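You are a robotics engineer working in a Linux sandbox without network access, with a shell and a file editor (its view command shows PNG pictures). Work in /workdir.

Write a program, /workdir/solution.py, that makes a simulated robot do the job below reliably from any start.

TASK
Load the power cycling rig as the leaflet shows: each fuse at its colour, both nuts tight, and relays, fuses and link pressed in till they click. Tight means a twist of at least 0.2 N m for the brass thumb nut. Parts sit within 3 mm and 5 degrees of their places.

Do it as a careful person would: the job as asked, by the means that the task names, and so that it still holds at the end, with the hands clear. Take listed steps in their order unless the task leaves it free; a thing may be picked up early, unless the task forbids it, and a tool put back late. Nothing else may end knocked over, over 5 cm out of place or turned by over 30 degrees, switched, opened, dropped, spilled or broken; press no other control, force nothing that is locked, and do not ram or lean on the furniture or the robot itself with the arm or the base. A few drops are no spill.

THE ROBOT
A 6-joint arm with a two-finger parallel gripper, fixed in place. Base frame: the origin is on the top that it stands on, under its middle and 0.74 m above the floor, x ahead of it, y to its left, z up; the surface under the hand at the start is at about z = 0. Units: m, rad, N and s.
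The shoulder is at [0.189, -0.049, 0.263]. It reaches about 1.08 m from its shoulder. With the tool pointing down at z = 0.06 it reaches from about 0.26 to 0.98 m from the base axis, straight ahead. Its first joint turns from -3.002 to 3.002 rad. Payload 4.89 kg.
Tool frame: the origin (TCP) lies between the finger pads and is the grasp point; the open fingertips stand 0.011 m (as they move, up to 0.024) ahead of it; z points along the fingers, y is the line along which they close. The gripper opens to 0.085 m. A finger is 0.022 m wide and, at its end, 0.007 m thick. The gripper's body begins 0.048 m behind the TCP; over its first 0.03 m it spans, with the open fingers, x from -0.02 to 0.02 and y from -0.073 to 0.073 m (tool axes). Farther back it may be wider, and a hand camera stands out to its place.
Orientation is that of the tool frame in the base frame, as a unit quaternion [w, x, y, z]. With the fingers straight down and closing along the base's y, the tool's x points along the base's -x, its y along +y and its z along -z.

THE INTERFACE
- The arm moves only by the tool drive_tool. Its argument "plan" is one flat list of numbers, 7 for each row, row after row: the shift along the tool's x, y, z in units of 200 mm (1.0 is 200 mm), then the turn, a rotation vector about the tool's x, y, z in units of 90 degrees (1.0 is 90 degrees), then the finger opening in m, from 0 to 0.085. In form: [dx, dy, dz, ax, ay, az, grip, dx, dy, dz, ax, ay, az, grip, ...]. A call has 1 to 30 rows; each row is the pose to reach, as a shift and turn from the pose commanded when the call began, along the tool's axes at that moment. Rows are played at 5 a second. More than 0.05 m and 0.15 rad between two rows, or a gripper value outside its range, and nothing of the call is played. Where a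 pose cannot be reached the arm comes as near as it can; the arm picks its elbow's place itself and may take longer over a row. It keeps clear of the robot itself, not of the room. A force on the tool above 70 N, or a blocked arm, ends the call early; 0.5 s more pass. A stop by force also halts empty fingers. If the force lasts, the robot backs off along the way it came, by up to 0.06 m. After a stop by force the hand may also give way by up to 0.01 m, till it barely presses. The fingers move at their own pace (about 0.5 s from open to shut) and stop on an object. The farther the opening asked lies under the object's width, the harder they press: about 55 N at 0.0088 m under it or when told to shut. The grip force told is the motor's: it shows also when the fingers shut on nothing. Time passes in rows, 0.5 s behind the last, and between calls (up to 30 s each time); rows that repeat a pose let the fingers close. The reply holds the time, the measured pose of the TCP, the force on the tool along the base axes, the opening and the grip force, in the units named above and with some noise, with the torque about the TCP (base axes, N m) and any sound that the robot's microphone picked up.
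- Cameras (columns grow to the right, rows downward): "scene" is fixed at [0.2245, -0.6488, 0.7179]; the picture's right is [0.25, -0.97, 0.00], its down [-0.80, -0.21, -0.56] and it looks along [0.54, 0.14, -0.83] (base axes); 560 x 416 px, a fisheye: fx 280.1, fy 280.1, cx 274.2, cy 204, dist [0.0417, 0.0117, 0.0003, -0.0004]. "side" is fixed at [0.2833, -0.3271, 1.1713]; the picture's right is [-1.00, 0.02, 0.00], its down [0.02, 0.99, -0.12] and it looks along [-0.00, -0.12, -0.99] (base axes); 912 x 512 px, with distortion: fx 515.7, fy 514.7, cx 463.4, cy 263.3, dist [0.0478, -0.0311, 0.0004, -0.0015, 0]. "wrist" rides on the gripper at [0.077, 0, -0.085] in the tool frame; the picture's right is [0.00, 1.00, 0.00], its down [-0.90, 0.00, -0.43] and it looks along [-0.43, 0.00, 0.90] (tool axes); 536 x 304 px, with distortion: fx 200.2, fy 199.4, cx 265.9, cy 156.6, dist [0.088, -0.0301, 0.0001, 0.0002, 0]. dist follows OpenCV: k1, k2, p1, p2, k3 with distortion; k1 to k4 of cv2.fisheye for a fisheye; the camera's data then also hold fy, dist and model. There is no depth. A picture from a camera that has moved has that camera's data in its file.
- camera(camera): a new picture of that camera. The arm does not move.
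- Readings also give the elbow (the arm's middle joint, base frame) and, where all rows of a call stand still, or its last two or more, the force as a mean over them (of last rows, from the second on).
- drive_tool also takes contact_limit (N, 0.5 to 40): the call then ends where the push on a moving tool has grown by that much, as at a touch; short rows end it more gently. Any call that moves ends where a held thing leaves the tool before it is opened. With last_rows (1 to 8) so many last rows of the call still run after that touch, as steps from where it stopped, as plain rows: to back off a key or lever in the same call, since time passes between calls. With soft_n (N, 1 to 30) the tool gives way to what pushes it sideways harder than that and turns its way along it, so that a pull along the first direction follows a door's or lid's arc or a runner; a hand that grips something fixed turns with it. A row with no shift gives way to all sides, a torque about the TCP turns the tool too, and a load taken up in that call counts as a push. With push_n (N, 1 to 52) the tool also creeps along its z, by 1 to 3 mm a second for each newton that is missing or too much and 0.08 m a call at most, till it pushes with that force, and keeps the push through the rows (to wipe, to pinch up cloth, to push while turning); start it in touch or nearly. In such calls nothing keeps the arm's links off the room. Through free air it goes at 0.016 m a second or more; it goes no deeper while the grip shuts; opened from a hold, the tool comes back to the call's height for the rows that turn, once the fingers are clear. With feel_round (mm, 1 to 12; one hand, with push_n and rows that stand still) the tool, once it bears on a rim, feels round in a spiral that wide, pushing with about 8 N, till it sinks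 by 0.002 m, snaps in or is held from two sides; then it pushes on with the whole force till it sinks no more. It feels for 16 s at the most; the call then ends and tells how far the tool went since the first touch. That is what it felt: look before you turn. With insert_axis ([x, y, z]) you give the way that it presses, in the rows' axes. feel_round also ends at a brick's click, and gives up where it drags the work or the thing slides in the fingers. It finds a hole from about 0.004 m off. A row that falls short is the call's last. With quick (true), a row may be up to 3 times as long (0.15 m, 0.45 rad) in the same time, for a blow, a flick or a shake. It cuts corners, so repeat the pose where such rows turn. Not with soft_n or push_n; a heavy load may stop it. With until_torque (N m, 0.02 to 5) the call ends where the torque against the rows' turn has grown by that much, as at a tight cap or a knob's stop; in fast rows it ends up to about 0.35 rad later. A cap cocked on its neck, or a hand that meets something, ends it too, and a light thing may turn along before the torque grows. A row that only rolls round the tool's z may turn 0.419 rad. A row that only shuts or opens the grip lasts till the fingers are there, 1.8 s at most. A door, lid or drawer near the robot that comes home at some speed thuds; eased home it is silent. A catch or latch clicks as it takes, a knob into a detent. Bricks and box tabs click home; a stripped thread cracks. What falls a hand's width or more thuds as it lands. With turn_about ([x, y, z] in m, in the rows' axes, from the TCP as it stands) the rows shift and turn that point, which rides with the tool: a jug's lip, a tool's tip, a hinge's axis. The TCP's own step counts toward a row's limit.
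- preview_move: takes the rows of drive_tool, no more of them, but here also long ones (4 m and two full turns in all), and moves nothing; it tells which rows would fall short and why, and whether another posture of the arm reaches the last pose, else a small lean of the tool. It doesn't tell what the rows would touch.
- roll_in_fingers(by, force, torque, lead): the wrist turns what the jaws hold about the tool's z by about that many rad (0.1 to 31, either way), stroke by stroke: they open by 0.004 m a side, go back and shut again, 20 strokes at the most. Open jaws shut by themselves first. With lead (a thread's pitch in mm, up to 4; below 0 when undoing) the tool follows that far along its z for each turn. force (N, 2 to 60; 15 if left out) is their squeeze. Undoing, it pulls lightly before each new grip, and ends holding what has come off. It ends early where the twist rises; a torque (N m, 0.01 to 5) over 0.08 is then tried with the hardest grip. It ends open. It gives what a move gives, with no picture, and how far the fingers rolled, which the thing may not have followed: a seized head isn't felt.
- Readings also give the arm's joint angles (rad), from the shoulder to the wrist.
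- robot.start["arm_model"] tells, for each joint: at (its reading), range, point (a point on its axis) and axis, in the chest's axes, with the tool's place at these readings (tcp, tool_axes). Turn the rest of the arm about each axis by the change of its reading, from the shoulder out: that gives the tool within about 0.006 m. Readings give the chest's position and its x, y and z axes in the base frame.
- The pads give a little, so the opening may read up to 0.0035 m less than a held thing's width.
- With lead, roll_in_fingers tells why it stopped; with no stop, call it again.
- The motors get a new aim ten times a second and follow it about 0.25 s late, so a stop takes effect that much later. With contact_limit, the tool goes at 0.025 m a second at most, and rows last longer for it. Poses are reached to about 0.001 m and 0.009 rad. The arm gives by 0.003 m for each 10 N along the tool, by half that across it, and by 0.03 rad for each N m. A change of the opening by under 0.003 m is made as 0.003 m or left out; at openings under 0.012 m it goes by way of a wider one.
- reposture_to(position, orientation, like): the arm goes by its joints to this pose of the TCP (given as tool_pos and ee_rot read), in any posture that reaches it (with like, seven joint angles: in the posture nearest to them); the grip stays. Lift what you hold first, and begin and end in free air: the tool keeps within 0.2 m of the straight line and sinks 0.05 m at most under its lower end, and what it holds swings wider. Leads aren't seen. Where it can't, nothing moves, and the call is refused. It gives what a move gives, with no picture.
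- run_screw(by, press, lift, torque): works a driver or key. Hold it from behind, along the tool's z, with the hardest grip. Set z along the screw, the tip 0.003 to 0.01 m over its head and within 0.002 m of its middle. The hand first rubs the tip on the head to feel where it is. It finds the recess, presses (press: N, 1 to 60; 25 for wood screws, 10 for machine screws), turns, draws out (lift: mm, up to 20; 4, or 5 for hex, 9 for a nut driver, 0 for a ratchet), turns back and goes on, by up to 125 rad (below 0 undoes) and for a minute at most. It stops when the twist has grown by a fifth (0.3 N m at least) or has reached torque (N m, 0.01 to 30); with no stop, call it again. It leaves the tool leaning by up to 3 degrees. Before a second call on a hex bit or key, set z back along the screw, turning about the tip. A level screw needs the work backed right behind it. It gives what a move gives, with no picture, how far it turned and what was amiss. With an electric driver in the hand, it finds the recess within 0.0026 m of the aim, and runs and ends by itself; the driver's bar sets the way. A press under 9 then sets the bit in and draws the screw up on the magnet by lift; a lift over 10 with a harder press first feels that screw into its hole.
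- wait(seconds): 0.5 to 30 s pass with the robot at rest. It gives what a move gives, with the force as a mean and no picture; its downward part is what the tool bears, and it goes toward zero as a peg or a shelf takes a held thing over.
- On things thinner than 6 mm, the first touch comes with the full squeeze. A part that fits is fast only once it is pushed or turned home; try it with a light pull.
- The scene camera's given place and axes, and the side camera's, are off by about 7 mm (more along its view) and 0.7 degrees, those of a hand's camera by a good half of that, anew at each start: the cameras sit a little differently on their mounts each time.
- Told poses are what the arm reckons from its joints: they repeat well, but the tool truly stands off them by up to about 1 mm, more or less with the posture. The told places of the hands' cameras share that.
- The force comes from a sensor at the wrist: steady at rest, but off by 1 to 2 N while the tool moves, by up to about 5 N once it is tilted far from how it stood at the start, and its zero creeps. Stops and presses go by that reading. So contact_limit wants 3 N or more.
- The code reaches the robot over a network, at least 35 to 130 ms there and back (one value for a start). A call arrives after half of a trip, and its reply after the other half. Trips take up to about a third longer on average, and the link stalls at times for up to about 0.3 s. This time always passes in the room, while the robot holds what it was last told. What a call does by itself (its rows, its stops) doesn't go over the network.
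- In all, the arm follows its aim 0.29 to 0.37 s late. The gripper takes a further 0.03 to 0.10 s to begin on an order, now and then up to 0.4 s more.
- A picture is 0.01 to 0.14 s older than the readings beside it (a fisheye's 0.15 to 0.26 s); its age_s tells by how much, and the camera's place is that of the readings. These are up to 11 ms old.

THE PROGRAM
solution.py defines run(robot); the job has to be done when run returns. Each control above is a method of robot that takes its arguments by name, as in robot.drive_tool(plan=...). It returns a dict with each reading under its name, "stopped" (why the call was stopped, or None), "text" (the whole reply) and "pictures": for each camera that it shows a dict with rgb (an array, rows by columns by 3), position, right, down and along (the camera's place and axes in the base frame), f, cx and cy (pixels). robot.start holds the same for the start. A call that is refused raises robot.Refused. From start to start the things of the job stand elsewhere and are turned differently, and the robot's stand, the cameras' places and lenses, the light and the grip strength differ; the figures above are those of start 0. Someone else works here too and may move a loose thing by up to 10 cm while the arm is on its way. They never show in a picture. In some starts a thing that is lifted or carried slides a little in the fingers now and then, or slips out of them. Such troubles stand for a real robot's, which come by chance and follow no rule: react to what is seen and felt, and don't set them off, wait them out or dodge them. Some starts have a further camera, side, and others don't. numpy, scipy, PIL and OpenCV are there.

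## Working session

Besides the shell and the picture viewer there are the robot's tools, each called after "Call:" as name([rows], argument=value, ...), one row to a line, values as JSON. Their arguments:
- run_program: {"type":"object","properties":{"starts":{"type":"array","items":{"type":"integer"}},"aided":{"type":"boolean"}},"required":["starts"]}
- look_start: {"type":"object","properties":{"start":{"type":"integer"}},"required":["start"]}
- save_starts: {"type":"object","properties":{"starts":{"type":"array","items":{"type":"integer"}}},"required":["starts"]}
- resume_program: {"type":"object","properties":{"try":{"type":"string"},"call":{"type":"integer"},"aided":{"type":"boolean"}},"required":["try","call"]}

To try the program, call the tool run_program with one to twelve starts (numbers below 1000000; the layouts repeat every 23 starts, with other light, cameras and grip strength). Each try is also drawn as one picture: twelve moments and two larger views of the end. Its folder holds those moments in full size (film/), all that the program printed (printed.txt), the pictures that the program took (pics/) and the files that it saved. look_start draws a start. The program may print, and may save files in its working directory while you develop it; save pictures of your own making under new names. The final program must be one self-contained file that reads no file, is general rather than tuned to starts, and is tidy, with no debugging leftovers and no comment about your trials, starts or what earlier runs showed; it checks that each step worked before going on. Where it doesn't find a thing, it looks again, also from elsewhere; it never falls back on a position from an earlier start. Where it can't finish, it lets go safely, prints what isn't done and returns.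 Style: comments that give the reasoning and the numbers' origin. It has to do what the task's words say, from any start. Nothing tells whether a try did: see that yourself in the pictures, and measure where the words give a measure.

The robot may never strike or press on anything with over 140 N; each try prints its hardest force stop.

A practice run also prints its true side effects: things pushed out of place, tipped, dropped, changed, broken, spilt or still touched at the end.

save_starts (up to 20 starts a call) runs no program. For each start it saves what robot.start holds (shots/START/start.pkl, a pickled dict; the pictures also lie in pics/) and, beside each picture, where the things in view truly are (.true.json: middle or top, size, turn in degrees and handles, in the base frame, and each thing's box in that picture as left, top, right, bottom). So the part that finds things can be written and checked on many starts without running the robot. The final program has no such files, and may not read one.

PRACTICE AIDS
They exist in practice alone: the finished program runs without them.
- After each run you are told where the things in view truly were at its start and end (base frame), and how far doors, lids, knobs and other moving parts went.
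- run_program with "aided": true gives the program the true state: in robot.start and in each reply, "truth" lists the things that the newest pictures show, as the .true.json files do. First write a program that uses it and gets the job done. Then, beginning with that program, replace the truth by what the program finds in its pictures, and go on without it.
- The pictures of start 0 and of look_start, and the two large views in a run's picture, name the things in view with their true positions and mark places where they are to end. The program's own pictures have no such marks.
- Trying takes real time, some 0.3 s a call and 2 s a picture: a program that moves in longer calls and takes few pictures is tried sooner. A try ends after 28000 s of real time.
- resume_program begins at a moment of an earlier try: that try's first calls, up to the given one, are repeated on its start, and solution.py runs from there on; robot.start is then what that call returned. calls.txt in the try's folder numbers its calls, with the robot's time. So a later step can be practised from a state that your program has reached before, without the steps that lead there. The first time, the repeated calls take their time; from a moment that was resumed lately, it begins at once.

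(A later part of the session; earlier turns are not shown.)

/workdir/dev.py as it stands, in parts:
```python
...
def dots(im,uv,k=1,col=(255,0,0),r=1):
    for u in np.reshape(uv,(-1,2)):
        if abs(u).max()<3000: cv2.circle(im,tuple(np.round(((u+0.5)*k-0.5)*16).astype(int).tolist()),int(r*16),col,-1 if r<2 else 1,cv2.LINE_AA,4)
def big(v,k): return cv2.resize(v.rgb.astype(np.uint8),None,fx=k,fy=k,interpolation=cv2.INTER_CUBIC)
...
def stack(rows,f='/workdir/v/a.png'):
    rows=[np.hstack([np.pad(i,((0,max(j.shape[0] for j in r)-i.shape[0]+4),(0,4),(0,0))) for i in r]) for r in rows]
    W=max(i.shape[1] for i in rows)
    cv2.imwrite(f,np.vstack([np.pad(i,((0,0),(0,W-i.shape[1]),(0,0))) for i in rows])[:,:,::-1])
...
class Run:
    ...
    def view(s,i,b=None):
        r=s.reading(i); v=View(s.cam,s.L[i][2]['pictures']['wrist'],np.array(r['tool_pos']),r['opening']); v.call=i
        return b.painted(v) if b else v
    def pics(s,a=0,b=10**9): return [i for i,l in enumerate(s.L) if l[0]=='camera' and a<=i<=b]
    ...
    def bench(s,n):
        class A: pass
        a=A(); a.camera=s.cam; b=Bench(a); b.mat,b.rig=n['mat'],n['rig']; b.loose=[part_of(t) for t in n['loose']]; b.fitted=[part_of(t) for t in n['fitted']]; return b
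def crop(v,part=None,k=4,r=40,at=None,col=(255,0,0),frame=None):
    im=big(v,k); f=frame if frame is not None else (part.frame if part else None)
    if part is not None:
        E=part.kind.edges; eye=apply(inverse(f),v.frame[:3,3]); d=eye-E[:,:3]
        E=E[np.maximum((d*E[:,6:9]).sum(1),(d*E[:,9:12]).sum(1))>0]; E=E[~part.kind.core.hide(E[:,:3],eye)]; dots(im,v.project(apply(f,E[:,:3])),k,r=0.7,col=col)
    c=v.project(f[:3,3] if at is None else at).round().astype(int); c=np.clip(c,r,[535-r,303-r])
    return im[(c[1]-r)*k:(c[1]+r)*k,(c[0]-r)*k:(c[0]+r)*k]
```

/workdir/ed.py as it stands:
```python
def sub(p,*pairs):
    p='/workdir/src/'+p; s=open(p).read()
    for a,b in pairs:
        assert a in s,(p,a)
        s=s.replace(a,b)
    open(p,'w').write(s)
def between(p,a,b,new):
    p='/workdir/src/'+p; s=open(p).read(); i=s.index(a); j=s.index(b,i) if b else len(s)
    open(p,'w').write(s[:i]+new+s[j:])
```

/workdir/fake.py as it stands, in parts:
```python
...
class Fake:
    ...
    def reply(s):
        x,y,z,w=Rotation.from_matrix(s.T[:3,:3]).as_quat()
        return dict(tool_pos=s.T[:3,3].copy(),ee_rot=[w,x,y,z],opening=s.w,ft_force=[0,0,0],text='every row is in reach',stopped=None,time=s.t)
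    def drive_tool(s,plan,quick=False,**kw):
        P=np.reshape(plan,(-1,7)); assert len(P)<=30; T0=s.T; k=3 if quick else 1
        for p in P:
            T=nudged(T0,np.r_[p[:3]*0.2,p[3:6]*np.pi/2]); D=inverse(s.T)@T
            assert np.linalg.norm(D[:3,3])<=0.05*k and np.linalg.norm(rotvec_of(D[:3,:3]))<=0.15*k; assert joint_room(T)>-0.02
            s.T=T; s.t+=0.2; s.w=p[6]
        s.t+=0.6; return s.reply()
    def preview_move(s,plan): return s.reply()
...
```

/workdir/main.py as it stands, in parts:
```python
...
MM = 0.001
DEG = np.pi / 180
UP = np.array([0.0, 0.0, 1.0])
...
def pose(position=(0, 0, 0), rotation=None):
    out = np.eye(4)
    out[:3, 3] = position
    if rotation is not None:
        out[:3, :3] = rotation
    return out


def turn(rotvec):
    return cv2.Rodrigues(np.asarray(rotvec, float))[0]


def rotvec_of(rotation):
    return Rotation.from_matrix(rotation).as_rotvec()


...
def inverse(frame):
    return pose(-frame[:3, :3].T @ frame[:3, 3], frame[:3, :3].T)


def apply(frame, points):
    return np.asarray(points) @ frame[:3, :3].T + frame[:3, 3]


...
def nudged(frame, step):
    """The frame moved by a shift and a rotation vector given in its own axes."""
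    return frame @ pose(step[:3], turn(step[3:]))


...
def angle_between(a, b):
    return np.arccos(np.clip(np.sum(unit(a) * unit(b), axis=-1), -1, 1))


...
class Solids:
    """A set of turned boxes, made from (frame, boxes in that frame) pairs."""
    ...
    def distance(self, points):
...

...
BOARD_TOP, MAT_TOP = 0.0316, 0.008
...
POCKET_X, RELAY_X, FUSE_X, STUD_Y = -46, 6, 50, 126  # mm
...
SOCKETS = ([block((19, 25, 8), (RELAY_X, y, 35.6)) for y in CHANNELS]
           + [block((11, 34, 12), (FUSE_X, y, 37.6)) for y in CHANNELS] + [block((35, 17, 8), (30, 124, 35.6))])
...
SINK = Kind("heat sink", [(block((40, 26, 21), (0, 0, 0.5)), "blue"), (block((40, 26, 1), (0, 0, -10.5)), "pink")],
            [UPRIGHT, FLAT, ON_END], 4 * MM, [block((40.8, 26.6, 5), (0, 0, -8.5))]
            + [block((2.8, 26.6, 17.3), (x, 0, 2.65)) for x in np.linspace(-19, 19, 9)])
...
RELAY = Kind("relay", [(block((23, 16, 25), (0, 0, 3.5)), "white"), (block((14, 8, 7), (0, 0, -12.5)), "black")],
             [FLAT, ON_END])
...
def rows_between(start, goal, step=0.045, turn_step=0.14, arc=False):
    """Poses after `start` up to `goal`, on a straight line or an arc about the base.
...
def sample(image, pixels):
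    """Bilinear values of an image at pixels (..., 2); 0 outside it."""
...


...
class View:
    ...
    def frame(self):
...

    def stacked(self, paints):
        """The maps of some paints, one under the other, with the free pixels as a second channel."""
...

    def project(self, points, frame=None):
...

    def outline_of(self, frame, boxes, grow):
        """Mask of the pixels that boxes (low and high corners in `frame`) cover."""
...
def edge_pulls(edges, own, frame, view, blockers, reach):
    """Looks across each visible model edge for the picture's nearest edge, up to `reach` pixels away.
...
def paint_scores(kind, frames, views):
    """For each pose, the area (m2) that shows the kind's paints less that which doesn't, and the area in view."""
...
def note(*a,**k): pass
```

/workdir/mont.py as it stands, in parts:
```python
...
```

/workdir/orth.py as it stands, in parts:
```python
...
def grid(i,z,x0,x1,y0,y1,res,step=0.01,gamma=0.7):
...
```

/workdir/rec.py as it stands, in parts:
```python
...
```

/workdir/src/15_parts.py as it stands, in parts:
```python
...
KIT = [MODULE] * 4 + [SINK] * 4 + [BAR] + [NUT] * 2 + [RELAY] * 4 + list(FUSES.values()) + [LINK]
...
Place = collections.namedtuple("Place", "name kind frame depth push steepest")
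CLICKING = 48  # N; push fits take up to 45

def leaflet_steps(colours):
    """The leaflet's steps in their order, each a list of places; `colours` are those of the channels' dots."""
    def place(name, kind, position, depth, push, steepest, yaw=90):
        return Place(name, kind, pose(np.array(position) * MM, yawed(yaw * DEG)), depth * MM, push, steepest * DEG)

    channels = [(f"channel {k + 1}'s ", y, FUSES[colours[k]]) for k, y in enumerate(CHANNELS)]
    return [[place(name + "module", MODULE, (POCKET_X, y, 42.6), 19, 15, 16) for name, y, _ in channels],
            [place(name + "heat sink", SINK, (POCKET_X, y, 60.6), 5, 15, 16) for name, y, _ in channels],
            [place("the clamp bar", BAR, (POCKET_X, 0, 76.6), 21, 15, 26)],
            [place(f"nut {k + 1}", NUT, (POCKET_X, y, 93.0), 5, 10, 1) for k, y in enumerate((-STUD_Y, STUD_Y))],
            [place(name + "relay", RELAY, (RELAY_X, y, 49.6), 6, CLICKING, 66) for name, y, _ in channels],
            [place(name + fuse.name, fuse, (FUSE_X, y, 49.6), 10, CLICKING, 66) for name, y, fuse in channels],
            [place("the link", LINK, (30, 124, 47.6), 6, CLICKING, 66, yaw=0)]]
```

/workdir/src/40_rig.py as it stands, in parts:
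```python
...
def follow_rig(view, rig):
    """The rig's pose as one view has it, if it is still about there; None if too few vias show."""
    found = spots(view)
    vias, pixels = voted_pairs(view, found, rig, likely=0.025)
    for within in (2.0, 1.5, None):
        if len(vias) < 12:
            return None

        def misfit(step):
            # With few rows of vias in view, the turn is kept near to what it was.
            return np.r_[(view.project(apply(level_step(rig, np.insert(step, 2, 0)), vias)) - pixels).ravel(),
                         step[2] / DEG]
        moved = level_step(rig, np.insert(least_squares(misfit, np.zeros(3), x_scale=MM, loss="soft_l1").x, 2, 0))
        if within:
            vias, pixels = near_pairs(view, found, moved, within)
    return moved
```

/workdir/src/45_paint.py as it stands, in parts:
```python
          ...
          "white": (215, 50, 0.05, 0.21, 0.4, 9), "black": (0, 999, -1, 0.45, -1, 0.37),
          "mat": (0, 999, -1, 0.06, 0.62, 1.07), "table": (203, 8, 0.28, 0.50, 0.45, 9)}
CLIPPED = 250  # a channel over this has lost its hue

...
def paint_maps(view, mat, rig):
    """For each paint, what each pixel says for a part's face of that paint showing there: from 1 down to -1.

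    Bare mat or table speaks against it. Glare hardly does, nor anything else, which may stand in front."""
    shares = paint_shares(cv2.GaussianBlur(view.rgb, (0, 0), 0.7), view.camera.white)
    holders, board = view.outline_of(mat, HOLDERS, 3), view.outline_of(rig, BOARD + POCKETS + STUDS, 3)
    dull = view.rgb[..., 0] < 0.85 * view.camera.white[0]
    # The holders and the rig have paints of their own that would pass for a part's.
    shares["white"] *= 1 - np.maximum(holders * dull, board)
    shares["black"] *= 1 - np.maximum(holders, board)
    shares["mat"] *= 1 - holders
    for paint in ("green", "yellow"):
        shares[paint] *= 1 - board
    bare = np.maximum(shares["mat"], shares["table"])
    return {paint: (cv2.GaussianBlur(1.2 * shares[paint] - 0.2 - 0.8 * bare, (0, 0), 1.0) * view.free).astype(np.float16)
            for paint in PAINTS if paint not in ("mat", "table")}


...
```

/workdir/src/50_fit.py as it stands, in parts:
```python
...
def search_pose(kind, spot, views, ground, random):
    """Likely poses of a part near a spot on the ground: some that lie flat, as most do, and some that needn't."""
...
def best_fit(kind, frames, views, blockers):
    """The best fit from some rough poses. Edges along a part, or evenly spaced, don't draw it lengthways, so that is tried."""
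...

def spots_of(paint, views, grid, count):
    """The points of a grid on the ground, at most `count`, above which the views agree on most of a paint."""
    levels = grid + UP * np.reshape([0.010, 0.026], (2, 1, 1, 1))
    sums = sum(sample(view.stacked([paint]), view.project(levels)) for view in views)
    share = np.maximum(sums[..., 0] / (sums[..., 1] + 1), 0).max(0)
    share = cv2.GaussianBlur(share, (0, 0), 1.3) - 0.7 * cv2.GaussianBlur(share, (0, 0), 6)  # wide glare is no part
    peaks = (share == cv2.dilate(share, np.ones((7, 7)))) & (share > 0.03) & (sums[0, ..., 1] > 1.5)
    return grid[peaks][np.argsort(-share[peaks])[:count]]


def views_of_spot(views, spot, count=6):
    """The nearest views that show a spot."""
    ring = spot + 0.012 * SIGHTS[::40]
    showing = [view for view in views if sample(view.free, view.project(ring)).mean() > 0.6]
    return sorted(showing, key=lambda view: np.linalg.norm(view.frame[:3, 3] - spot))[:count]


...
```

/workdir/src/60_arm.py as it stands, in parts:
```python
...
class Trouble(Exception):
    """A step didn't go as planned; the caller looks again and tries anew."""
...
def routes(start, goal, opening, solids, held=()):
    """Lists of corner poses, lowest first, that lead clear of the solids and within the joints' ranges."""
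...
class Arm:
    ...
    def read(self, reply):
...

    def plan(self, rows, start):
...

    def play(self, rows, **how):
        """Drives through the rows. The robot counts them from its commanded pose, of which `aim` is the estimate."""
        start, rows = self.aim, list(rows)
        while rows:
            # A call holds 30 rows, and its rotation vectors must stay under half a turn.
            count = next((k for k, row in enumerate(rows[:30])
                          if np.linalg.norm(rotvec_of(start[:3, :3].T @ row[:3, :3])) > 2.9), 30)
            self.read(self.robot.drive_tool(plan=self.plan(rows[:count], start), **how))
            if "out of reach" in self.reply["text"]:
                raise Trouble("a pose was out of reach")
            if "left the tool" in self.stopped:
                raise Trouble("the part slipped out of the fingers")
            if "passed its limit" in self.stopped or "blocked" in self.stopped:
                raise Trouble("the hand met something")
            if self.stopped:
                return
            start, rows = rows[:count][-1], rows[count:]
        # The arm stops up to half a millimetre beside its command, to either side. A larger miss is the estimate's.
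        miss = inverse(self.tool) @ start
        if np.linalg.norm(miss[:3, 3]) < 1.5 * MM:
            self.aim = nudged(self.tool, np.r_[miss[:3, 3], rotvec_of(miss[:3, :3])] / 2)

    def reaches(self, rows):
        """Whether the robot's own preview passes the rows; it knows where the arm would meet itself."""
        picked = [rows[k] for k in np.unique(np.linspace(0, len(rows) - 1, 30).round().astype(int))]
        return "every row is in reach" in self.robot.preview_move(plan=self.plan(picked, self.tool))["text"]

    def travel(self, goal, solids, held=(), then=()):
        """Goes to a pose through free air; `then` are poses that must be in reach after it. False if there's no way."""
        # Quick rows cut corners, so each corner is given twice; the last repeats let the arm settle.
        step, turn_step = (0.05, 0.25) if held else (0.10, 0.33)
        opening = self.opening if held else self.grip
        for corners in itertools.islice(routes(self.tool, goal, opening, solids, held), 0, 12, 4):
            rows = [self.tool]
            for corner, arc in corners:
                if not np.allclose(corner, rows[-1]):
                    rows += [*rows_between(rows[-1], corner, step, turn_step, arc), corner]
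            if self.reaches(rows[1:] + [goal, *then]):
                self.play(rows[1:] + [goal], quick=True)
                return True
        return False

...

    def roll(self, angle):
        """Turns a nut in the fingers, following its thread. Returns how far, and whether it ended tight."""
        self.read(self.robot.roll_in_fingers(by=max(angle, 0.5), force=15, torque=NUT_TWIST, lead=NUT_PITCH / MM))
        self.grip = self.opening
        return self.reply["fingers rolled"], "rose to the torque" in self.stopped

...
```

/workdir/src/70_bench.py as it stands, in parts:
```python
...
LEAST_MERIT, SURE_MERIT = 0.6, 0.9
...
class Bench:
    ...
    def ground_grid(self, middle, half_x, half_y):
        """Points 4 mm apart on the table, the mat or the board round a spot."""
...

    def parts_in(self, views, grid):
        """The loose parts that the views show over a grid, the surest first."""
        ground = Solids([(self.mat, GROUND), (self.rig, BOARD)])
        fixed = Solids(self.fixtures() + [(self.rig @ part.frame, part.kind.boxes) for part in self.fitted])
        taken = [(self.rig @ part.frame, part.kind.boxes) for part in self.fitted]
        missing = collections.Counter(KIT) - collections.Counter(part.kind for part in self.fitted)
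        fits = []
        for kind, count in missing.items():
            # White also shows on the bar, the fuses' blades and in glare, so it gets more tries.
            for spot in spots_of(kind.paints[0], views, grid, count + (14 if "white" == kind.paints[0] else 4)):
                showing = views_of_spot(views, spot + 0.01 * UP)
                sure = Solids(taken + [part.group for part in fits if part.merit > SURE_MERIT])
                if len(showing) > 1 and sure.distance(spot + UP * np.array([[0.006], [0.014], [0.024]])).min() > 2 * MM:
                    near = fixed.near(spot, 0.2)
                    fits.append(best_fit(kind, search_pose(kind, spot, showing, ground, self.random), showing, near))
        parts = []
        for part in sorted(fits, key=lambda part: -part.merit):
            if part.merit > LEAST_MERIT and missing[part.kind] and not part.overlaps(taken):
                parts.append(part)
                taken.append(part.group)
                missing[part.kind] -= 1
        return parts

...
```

```bash
cd /workdir; export OMP_NUM_THREADS=1 OPENBLAS_NUM_THREADS=1; cp -r src src_v1; python3 - <<'E'
from ed import *
# ---- arm
between('60_arm.py','    def play(self, rows','    def reaches(','''    def play(self, rows, **how):
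        """Drives through the rows. The robot counts them from its commanded pose, of which `aim` is the estimate."""
        start, rows = self.aim, list(rows)
        while rows:
            # A call holds 30 rows, and its rotation vectors must stay under half a turn.
            count = next((k for k, row in enumerate(rows[:30])
                          if np.linalg.norm(rotvec_of(start[:3, :3].T @ row[:3, :3])) > 2.9), 30)
            self.read(self.robot.drive_tool(plan=self.plan(rows[:count], start), **how))
            if self.empty:
                raise Trouble("there is no part in the fingers")
            if "out of reach" in self.reply["text"]:
                raise Trouble("a pose was out of reach")
            if "passed its limit" in self.stopped or "blocked" in self.stopped:
                raise Trouble("the hand met something")
            if self.stopped:
                return
            start, rows = rows[:count][-1], rows[count:]
        # The arm stops up to half a millimetre beside its command, to either side. A larger miss is the estimate's.
        miss = inverse(self.tool) @ start
        if np.linalg.norm(miss[:3, 3]) < 1.5 * MM:
            self.aim = nudged(self.tool, np.r_[miss[:3, 3], rotvec_of(miss[:3, :3])] / 2)

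    @property
    def empty(self):
        """Whether the fingers, told to shut, have nothing between them; the thinnest part is 9 mm."""
        return self.grip == 0 and (self.opening < 0.004 or "left the tool" in self.stopped)

''')
between('60_arm.py','    def travel(self','    def roll(','''    def way(self, start, goal, opening, solids, held=(), then=()):
        """Quick rows through free air to a pose; `then` are poses that must be in reach after it. None if there's no way."""
        step, turn_step = (0.05, 0.25) if held else (0.10, 0.33)
        for corners in itertools.islice(routes(start, goal, opening, solids, held), 0, 12, 4):
            rows = [start]
            for corner, arc in corners:
                # Quick rows cut corners, so each corner is given twice.
                if not np.allclose(corner, rows[-1]):
                    rows += [*rows_between(rows[-1], corner, step, turn_step, arc), corner]
            if self.reaches(rows[1:] + [goal, *then]):
                return rows[1:] + [goal]
        return None

    def travel(self, goal, solids, held=(), then=()):
        """Goes to a pose through free air. False if there's no way."""
        rows = self.way(self.tool, goal, self.opening if held else self.grip, solids, held, then)
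        if rows:
            self.play(rows, quick=True)
        return bool(rows)

    def slide(self, goal, step=0.02, **how):
        """A short straight move."""
        self.play([*rows_between(self.aim, goal, step)] + [goal] * (0 if how else 1), **how)

    def bear_down(self, lowest, most):
        """From rest in free air, lowers the hand towards a pose and presses, up to `most` N or a click.

        The arm gives under load, and not straight along it; the side force of that would wedge the part. So the push
        grows in stages, and the give is learnt and commanded against. Returns the height reached, and ends unloaded."""
        rest, self.heard = self.force, ""
        self.slide(lowest, contact_limit=5)
        give = np.eye(6, 3) * 0.3 * MM  # shift and turn for each newton, to begin with as told
        command, spot, force, borne = self.aim, lowest[:3, 3], np.zeros(3), 0
        for _ in range(20):
            if self.clicked or borne == 2 or self.tool[2, 3] < lowest[2, 3] + MM:
                break
            step = give[:, 2] * min(force[2] + 8, most)
            self.aim, command = command, pose(np.r_[spot[:2], self.tool[2, 3]] - step[:3], turn(-step[3:]) @ lowest[:3, :3])
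            self.play([command] * 3)
            force = self.force - rest
            given = np.r_[(self.tool - command)[:3, 3], rotvec_of(self.tool[:3, :3] @ command[:3, :3].T)]
            # Under some 5 N the readings tell little, and there is no lead-in for the hand to follow.
            trust = force / (force @ force + 5 ** 2)
            give += np.outer(given - give @ force, trust)
            spot = spot + (self.tool[:3, 3] - spot) * (force @ trust)
            borne = (borne + 1) * (force[2] > most - 3)
            note("stage", (self.tool - lowest)[:3, 3] / MM - [0, 0, 5], force, self.heard)
        height, self.aim = self.tool[2, 3], command
        self.play([self.tool] * 2)
        return height

    @property
    def clicked(self):
        return "snap" in self.heard

''')
sub('60_arm.py',('''        return "every row is in reach" in self.robot.preview_move(plan=self.plan(picked, self.tool))["text"]
''','''        try:
            return "every row is in reach" in self.robot.preview_move(plan=self.plan(picked, self.tool))["text"]
        except self.robot.Refused:
            return False
'''))
sub('15_parts.py',("CLICKING = 48  # N; push fits take up to 45","CLICKING = 56  # N; push fits take up to 45, and friction adds to that"),
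("(POCKET_X, y, 42.6), 19, 15, 16)","(POCKET_X, y, 42.6), 19, 12, 16)"),("(POCKET_X, y, 60.6), 5, 15, 16)","(POCKET_X, y, 60.6), 5, 12, 16)"))
# ---- paints
sub('45_paint.py',('''          "mat": (0, 999, -1, 0.06, 0.62, 1.07), "table": (203, 8, 0.28, 0.50, 0.45, 9)}
''','''          "mat": (0, 999, -1, 0.06, 0.62, 1.07), "table": (203, 8, 0.28, 0.50, 0.45, 9),
          "board": (160, 11, 0.25, 2, 0.2, 9), "pocket": (41, 9, 0.10, 0.45, 0.15, 9)}
'''),
('''    shares["white"] *= 1 - np.maximum(holders * dull, board)
    shares["black"] *= 1 - np.maximum(holders, board)
    shares["mat"] *= 1 - holders
    for paint in ("green", "yellow"):
        shares[paint] *= 1 - board
    bare = np.maximum(shares["mat"], shares["table"])
    return {paint: (cv2.GaussianBlur(1.2 * shares[paint] - 0.2 - 0.8 * bare, (0, 0), 1.0) * view.free).astype(np.float16)
            for paint in PAINTS if paint not in ("mat", "table")}
''','''    shares["white"] *= 1 - holders * dull
    shares["black"] *= 1 - np.maximum(holders, view.outline_of(rig, SOCKETS, 3))
    shares["green"] *= 1 - board * shares["board"]
    for paint in ("yellow", "orange"):
        shares[paint] *= 1 - board * shares["pocket"]
    bare = np.max([shares["mat"] * (1 - np.maximum(holders, board)), shares["table"], shares["board"] * board], 0)
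    return {paint: (cv2.GaussianBlur(1.2 * shares[paint] - 0.2 - 0.8 * bare, (0, 0), 1.0) * view.free).astype(np.float16)
            for paint in {paint for kind in KIT for paint in kind.paints}}
'''),("Bare mat or table speaks against it.","Bare mat, table or board speaks against it."))
between('50_fit.py','def spots_of(','def views_of_spot','''def spots_of(paint, views, grid):
    """The points of a grid on the ground above which the views agree on most of a paint, the best first."""
    levels = grid + UP * np.reshape([0.010, 0.026, 0.040, 0.054], (4, 1, 1, 1))
    sums = sum(sample(view.stacked([paint]), view.project(levels)) for view in views)
    shares = np.maximum(sums[..., 0] / (sums[..., 1] + 1), 0)
    # Only on the rig can a part that fell lie higher up, on the pockets or on the parts in them.
    on_rig = grid[..., 2] > MAT_TOP
    shares[2:] *= on_rig
    share = cv2.GaussianBlur(shares.max(0), (0, 0), 1.3) - 0.7 * cv2.GaussianBlur(shares.max(0), (0, 0), 6)  # less wide glare
    peaks = (share == cv2.dilate(share, np.ones((7, 7)))) & (share > 0.03) & (sums[0, ..., 1] > 1.5)
    floors = grid + UP * (0.014 * shares.argmax(0) * on_rig)[..., None]
    return floors[peaks][np.argsort(-share[peaks])]


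''')
sub('40_rig.py',("likely=0.025)","likely=0.01)"),("if len(vias) < 12:","if len(vias) < 7:"))
between('70_bench.py','            # White also shows on the bar','        parts = []','''            # White also shows on the fuses' blades and in glare, so it gets more tries.
            last = len(fits) + count + (12 if "white" == kind.paints[0] else 4)
            for spot in spots_of(kind.paints[0], views, grid):
                showing = views_of_spot(views, spot + 0.01 * UP)
                sure = Solids(taken + [part.group for part in fits if part.merit > SURE_MERIT])
                if (len(fits) < last and len(showing) > 1
                        and sure.distance(spot + UP * np.array([[0.006], [0.014], [0.024]])).min() > 2 * MM):
                    near = fixed.near(spot, 0.2)
                    fits.append(best_fit(kind, search_pose(kind, spot, showing, ground, self.random), showing, near))
''')
E
python3 build.py; cat > t29.py <<'E'
# detection of parts lying on the rig, from logged views
from dev import *
def show(name,a,b,note_call,drop=()):
    R=Run(name); n=[n for n in R.N if n['call']<=note_call][-1]; B=R.bench(n)
    B.fitted=[p for p,nm in zip(B.fitted,n['filled']) if not any(d in nm for d in drop)]
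    V=[R.view(i,B) for i in R.pics(a,b)]; t=time.time()
    P=B.parts_in(V,B.ground_grid(B.rig[:3,3],0.11,0.17))
    print(name,len(V),'views %.0fs'%(time.time()-t),[(p.kind.name,'%.2f'%p.merit,(apply(inverse(B.rig),p.frame[:3,3])/MM).round().tolist(),round(angle_between(p.frame[:3,2],UP)/DEG)) for p in P])
    out=[]
    for v in views_of_spot(V,apply(B.rig,[0,0,.04]),2):
        im=big(v,2)
        for p in P: dots(im,v.project(apply(p.frame,p.kind.edges[:,:3])),2,r=0.6)
        c=(v.project(apply(B.rig,[0,0,.04]))*2).astype(int); c=np.clip(c,[300,170],[1072-300,608-170]); out.append(im[c[1]-170:c[1]+170,c[0]-300:c[0]+300])
    return out
if __name__=='__main__':
    stack([show('017_start43',554,564,564,("3's relay","4's relay")),show('017_start43',744,755,755,("3's relay","4's relay","red")),show('017_start41',270,310,268,("2's heat",))])
E
python3 t29.py
```

```text
017_start43 3 views 5s [('yellow fuse', '1.05', [117.0, 188.0, 11.0], 90), ('relay', '0.99', [30.0, 31.0, 45.0], 52), ('relay', '0.94', [26.0, 82.0, 43.0], 102)]
017_start43 3 views 5s [('relay', '1.05', [30.0, 30.0, 44.0], 54), ('relay', '0.89', [27.0, 84.0, 42.0], 100), ('red fuse', '0.80', [51.0, 28.0, 53.0], 14)]
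017_start41 13 views 28s [('clamp bar', '1.05', [119.0, -1.0, 20.0], 1), ('relay', '0.99', [-96.0, -80.0, 19.0], 89), ('relay', '0.97', [93.0, -83.0, 75.0], 39), ('relay', '0.92', [91.0, 67.0, 77.0], 30), ('relay', '0.84', [100.0, 177.0, 26.0], 1)]
```

View /workdir/v/a.png

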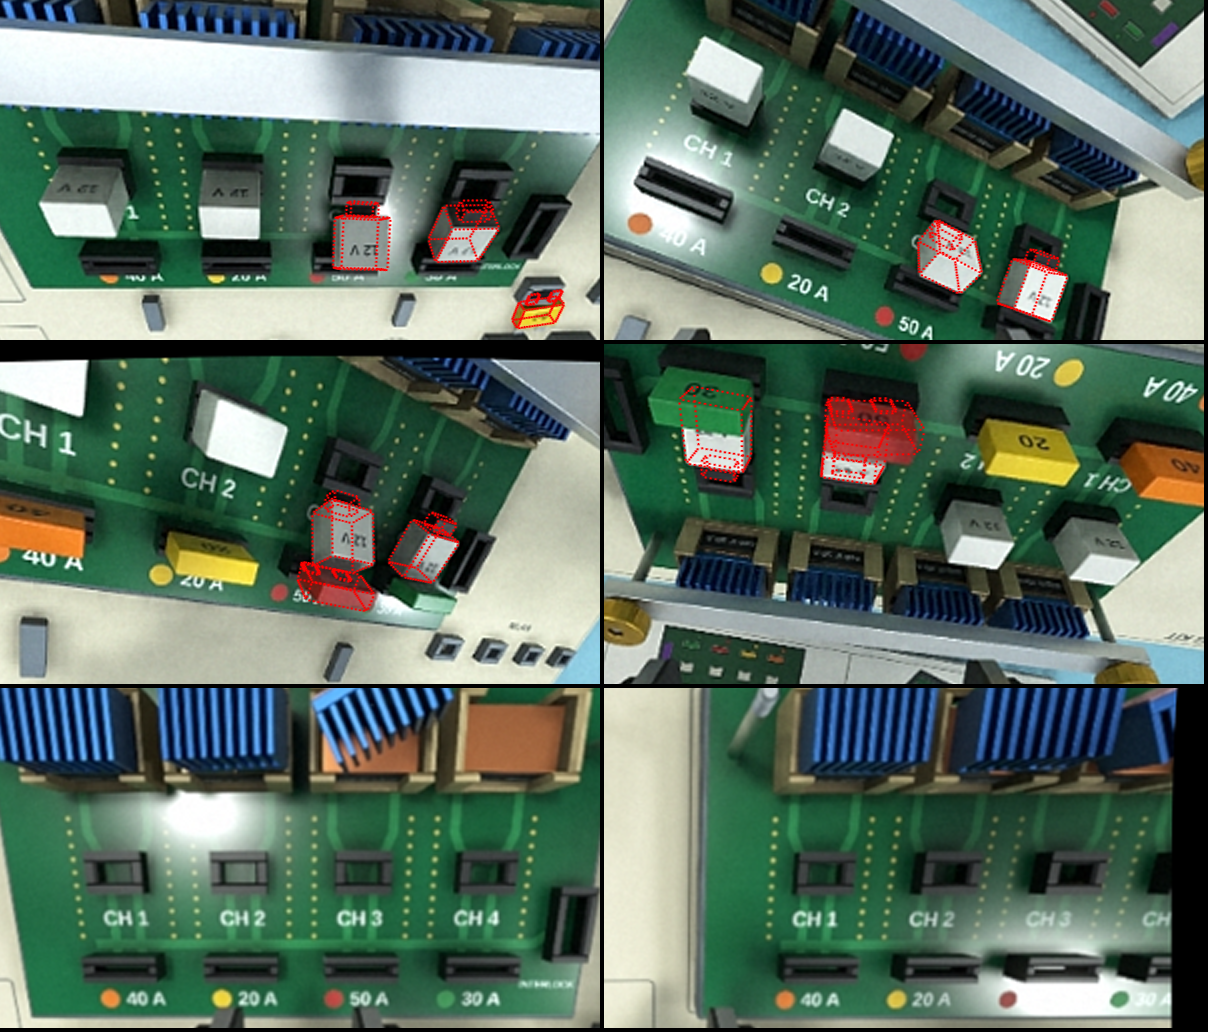

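```bash
cd /workdir; export OMP_NUM_THREADS=1 OPENBLAS_NUM_THREADS=1; cat > t30.py <<'E'
from dev import *
import main
R=Run('017_start41'); n=[n for n in R.N if n['call']<=268][-1]; B=R.bench(n)
V=[R.view(i,B) for i in R.pics(270,310)]; print([v.call for v in V])
log=[]; BF=main.best_fit
def bf(kind,frames,views,bl):
    p=BF(kind,frames,views,bl); log.append((p,views,bl)); return p
main.best_fit=bf
P=B.parts_in(V,B.ground_grid(B.rig[:3,3],0.11,0.17)); rows=[]
print([(p.kind.name,'%.2f'%p.merit) for p in P])
for p,views,bl in log:
    if p.kind is SINK or (p.kind is RELAY and p.merit>0.7):
        ns=[len(edge_pulls(p.kind.edges,p.kind.core,p.frame,v,bl,1.5)[0]) for v in views]; s,a=paint_scores(p.kind,p.frame[None],views)[:,0]
        print(p.kind.name,'%.2f'%p.merit,'paint %.2f area %.0f'%(s/a,a*1e6),(apply(inverse(B.rig),p.frame[:3,3])/MM).round(),round(angle_between(p.frame[:3,2],UP)/DEG),ns)
        if p in P and len(rows)<4 or p.kind is SINK and len(rows)<2: rows.append([crop(v,p,3,33) for v in views])
stack(rows)
E
python3 t30.py
```

```text
[273, 276, 279, 282, 285, 288, 291, 294, 297, 300, 303, 306, 309]
[('clamp bar', '1.05'), ('relay', '0.99'), ('relay', '0.97'), ('relay', '0.92'), ('relay', '0.84')]
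relay 0.94 paint 0.57 area 22 [-96. -73.  21.] 91 [9, 9]
relay 0.99 paint 0.57 area 21 [-96. -80.  19.] 89 [10, 10]
relay 0.79 paint 0.73 area 516 [117. -26.  28.] 30 [50, 70, 70]
relay 0.84 paint 0.27 area 596 [100. 177.  26.] 1 [40, 42, 90, 90, 90, 90]
relay 0.75 paint 0.25 area 21 [-99. -56.  16.] 90 [14, 12, 15, 3]
relay 0.89 paint 0.60 area 262 [117.  68.  29.] 99 [9, 26, 29, 74]
relay 0.92 paint 0.71 area 256 [91. 67. 77.] 30 [26, 37, 39]
relay 0.80 paint 0.23 area 91 [ -75. -110.   56.] 141 [26, 11]
relay 0.97 paint 0.77 area 225 [ 93. -83.  75.] 39 [32, 16]
```

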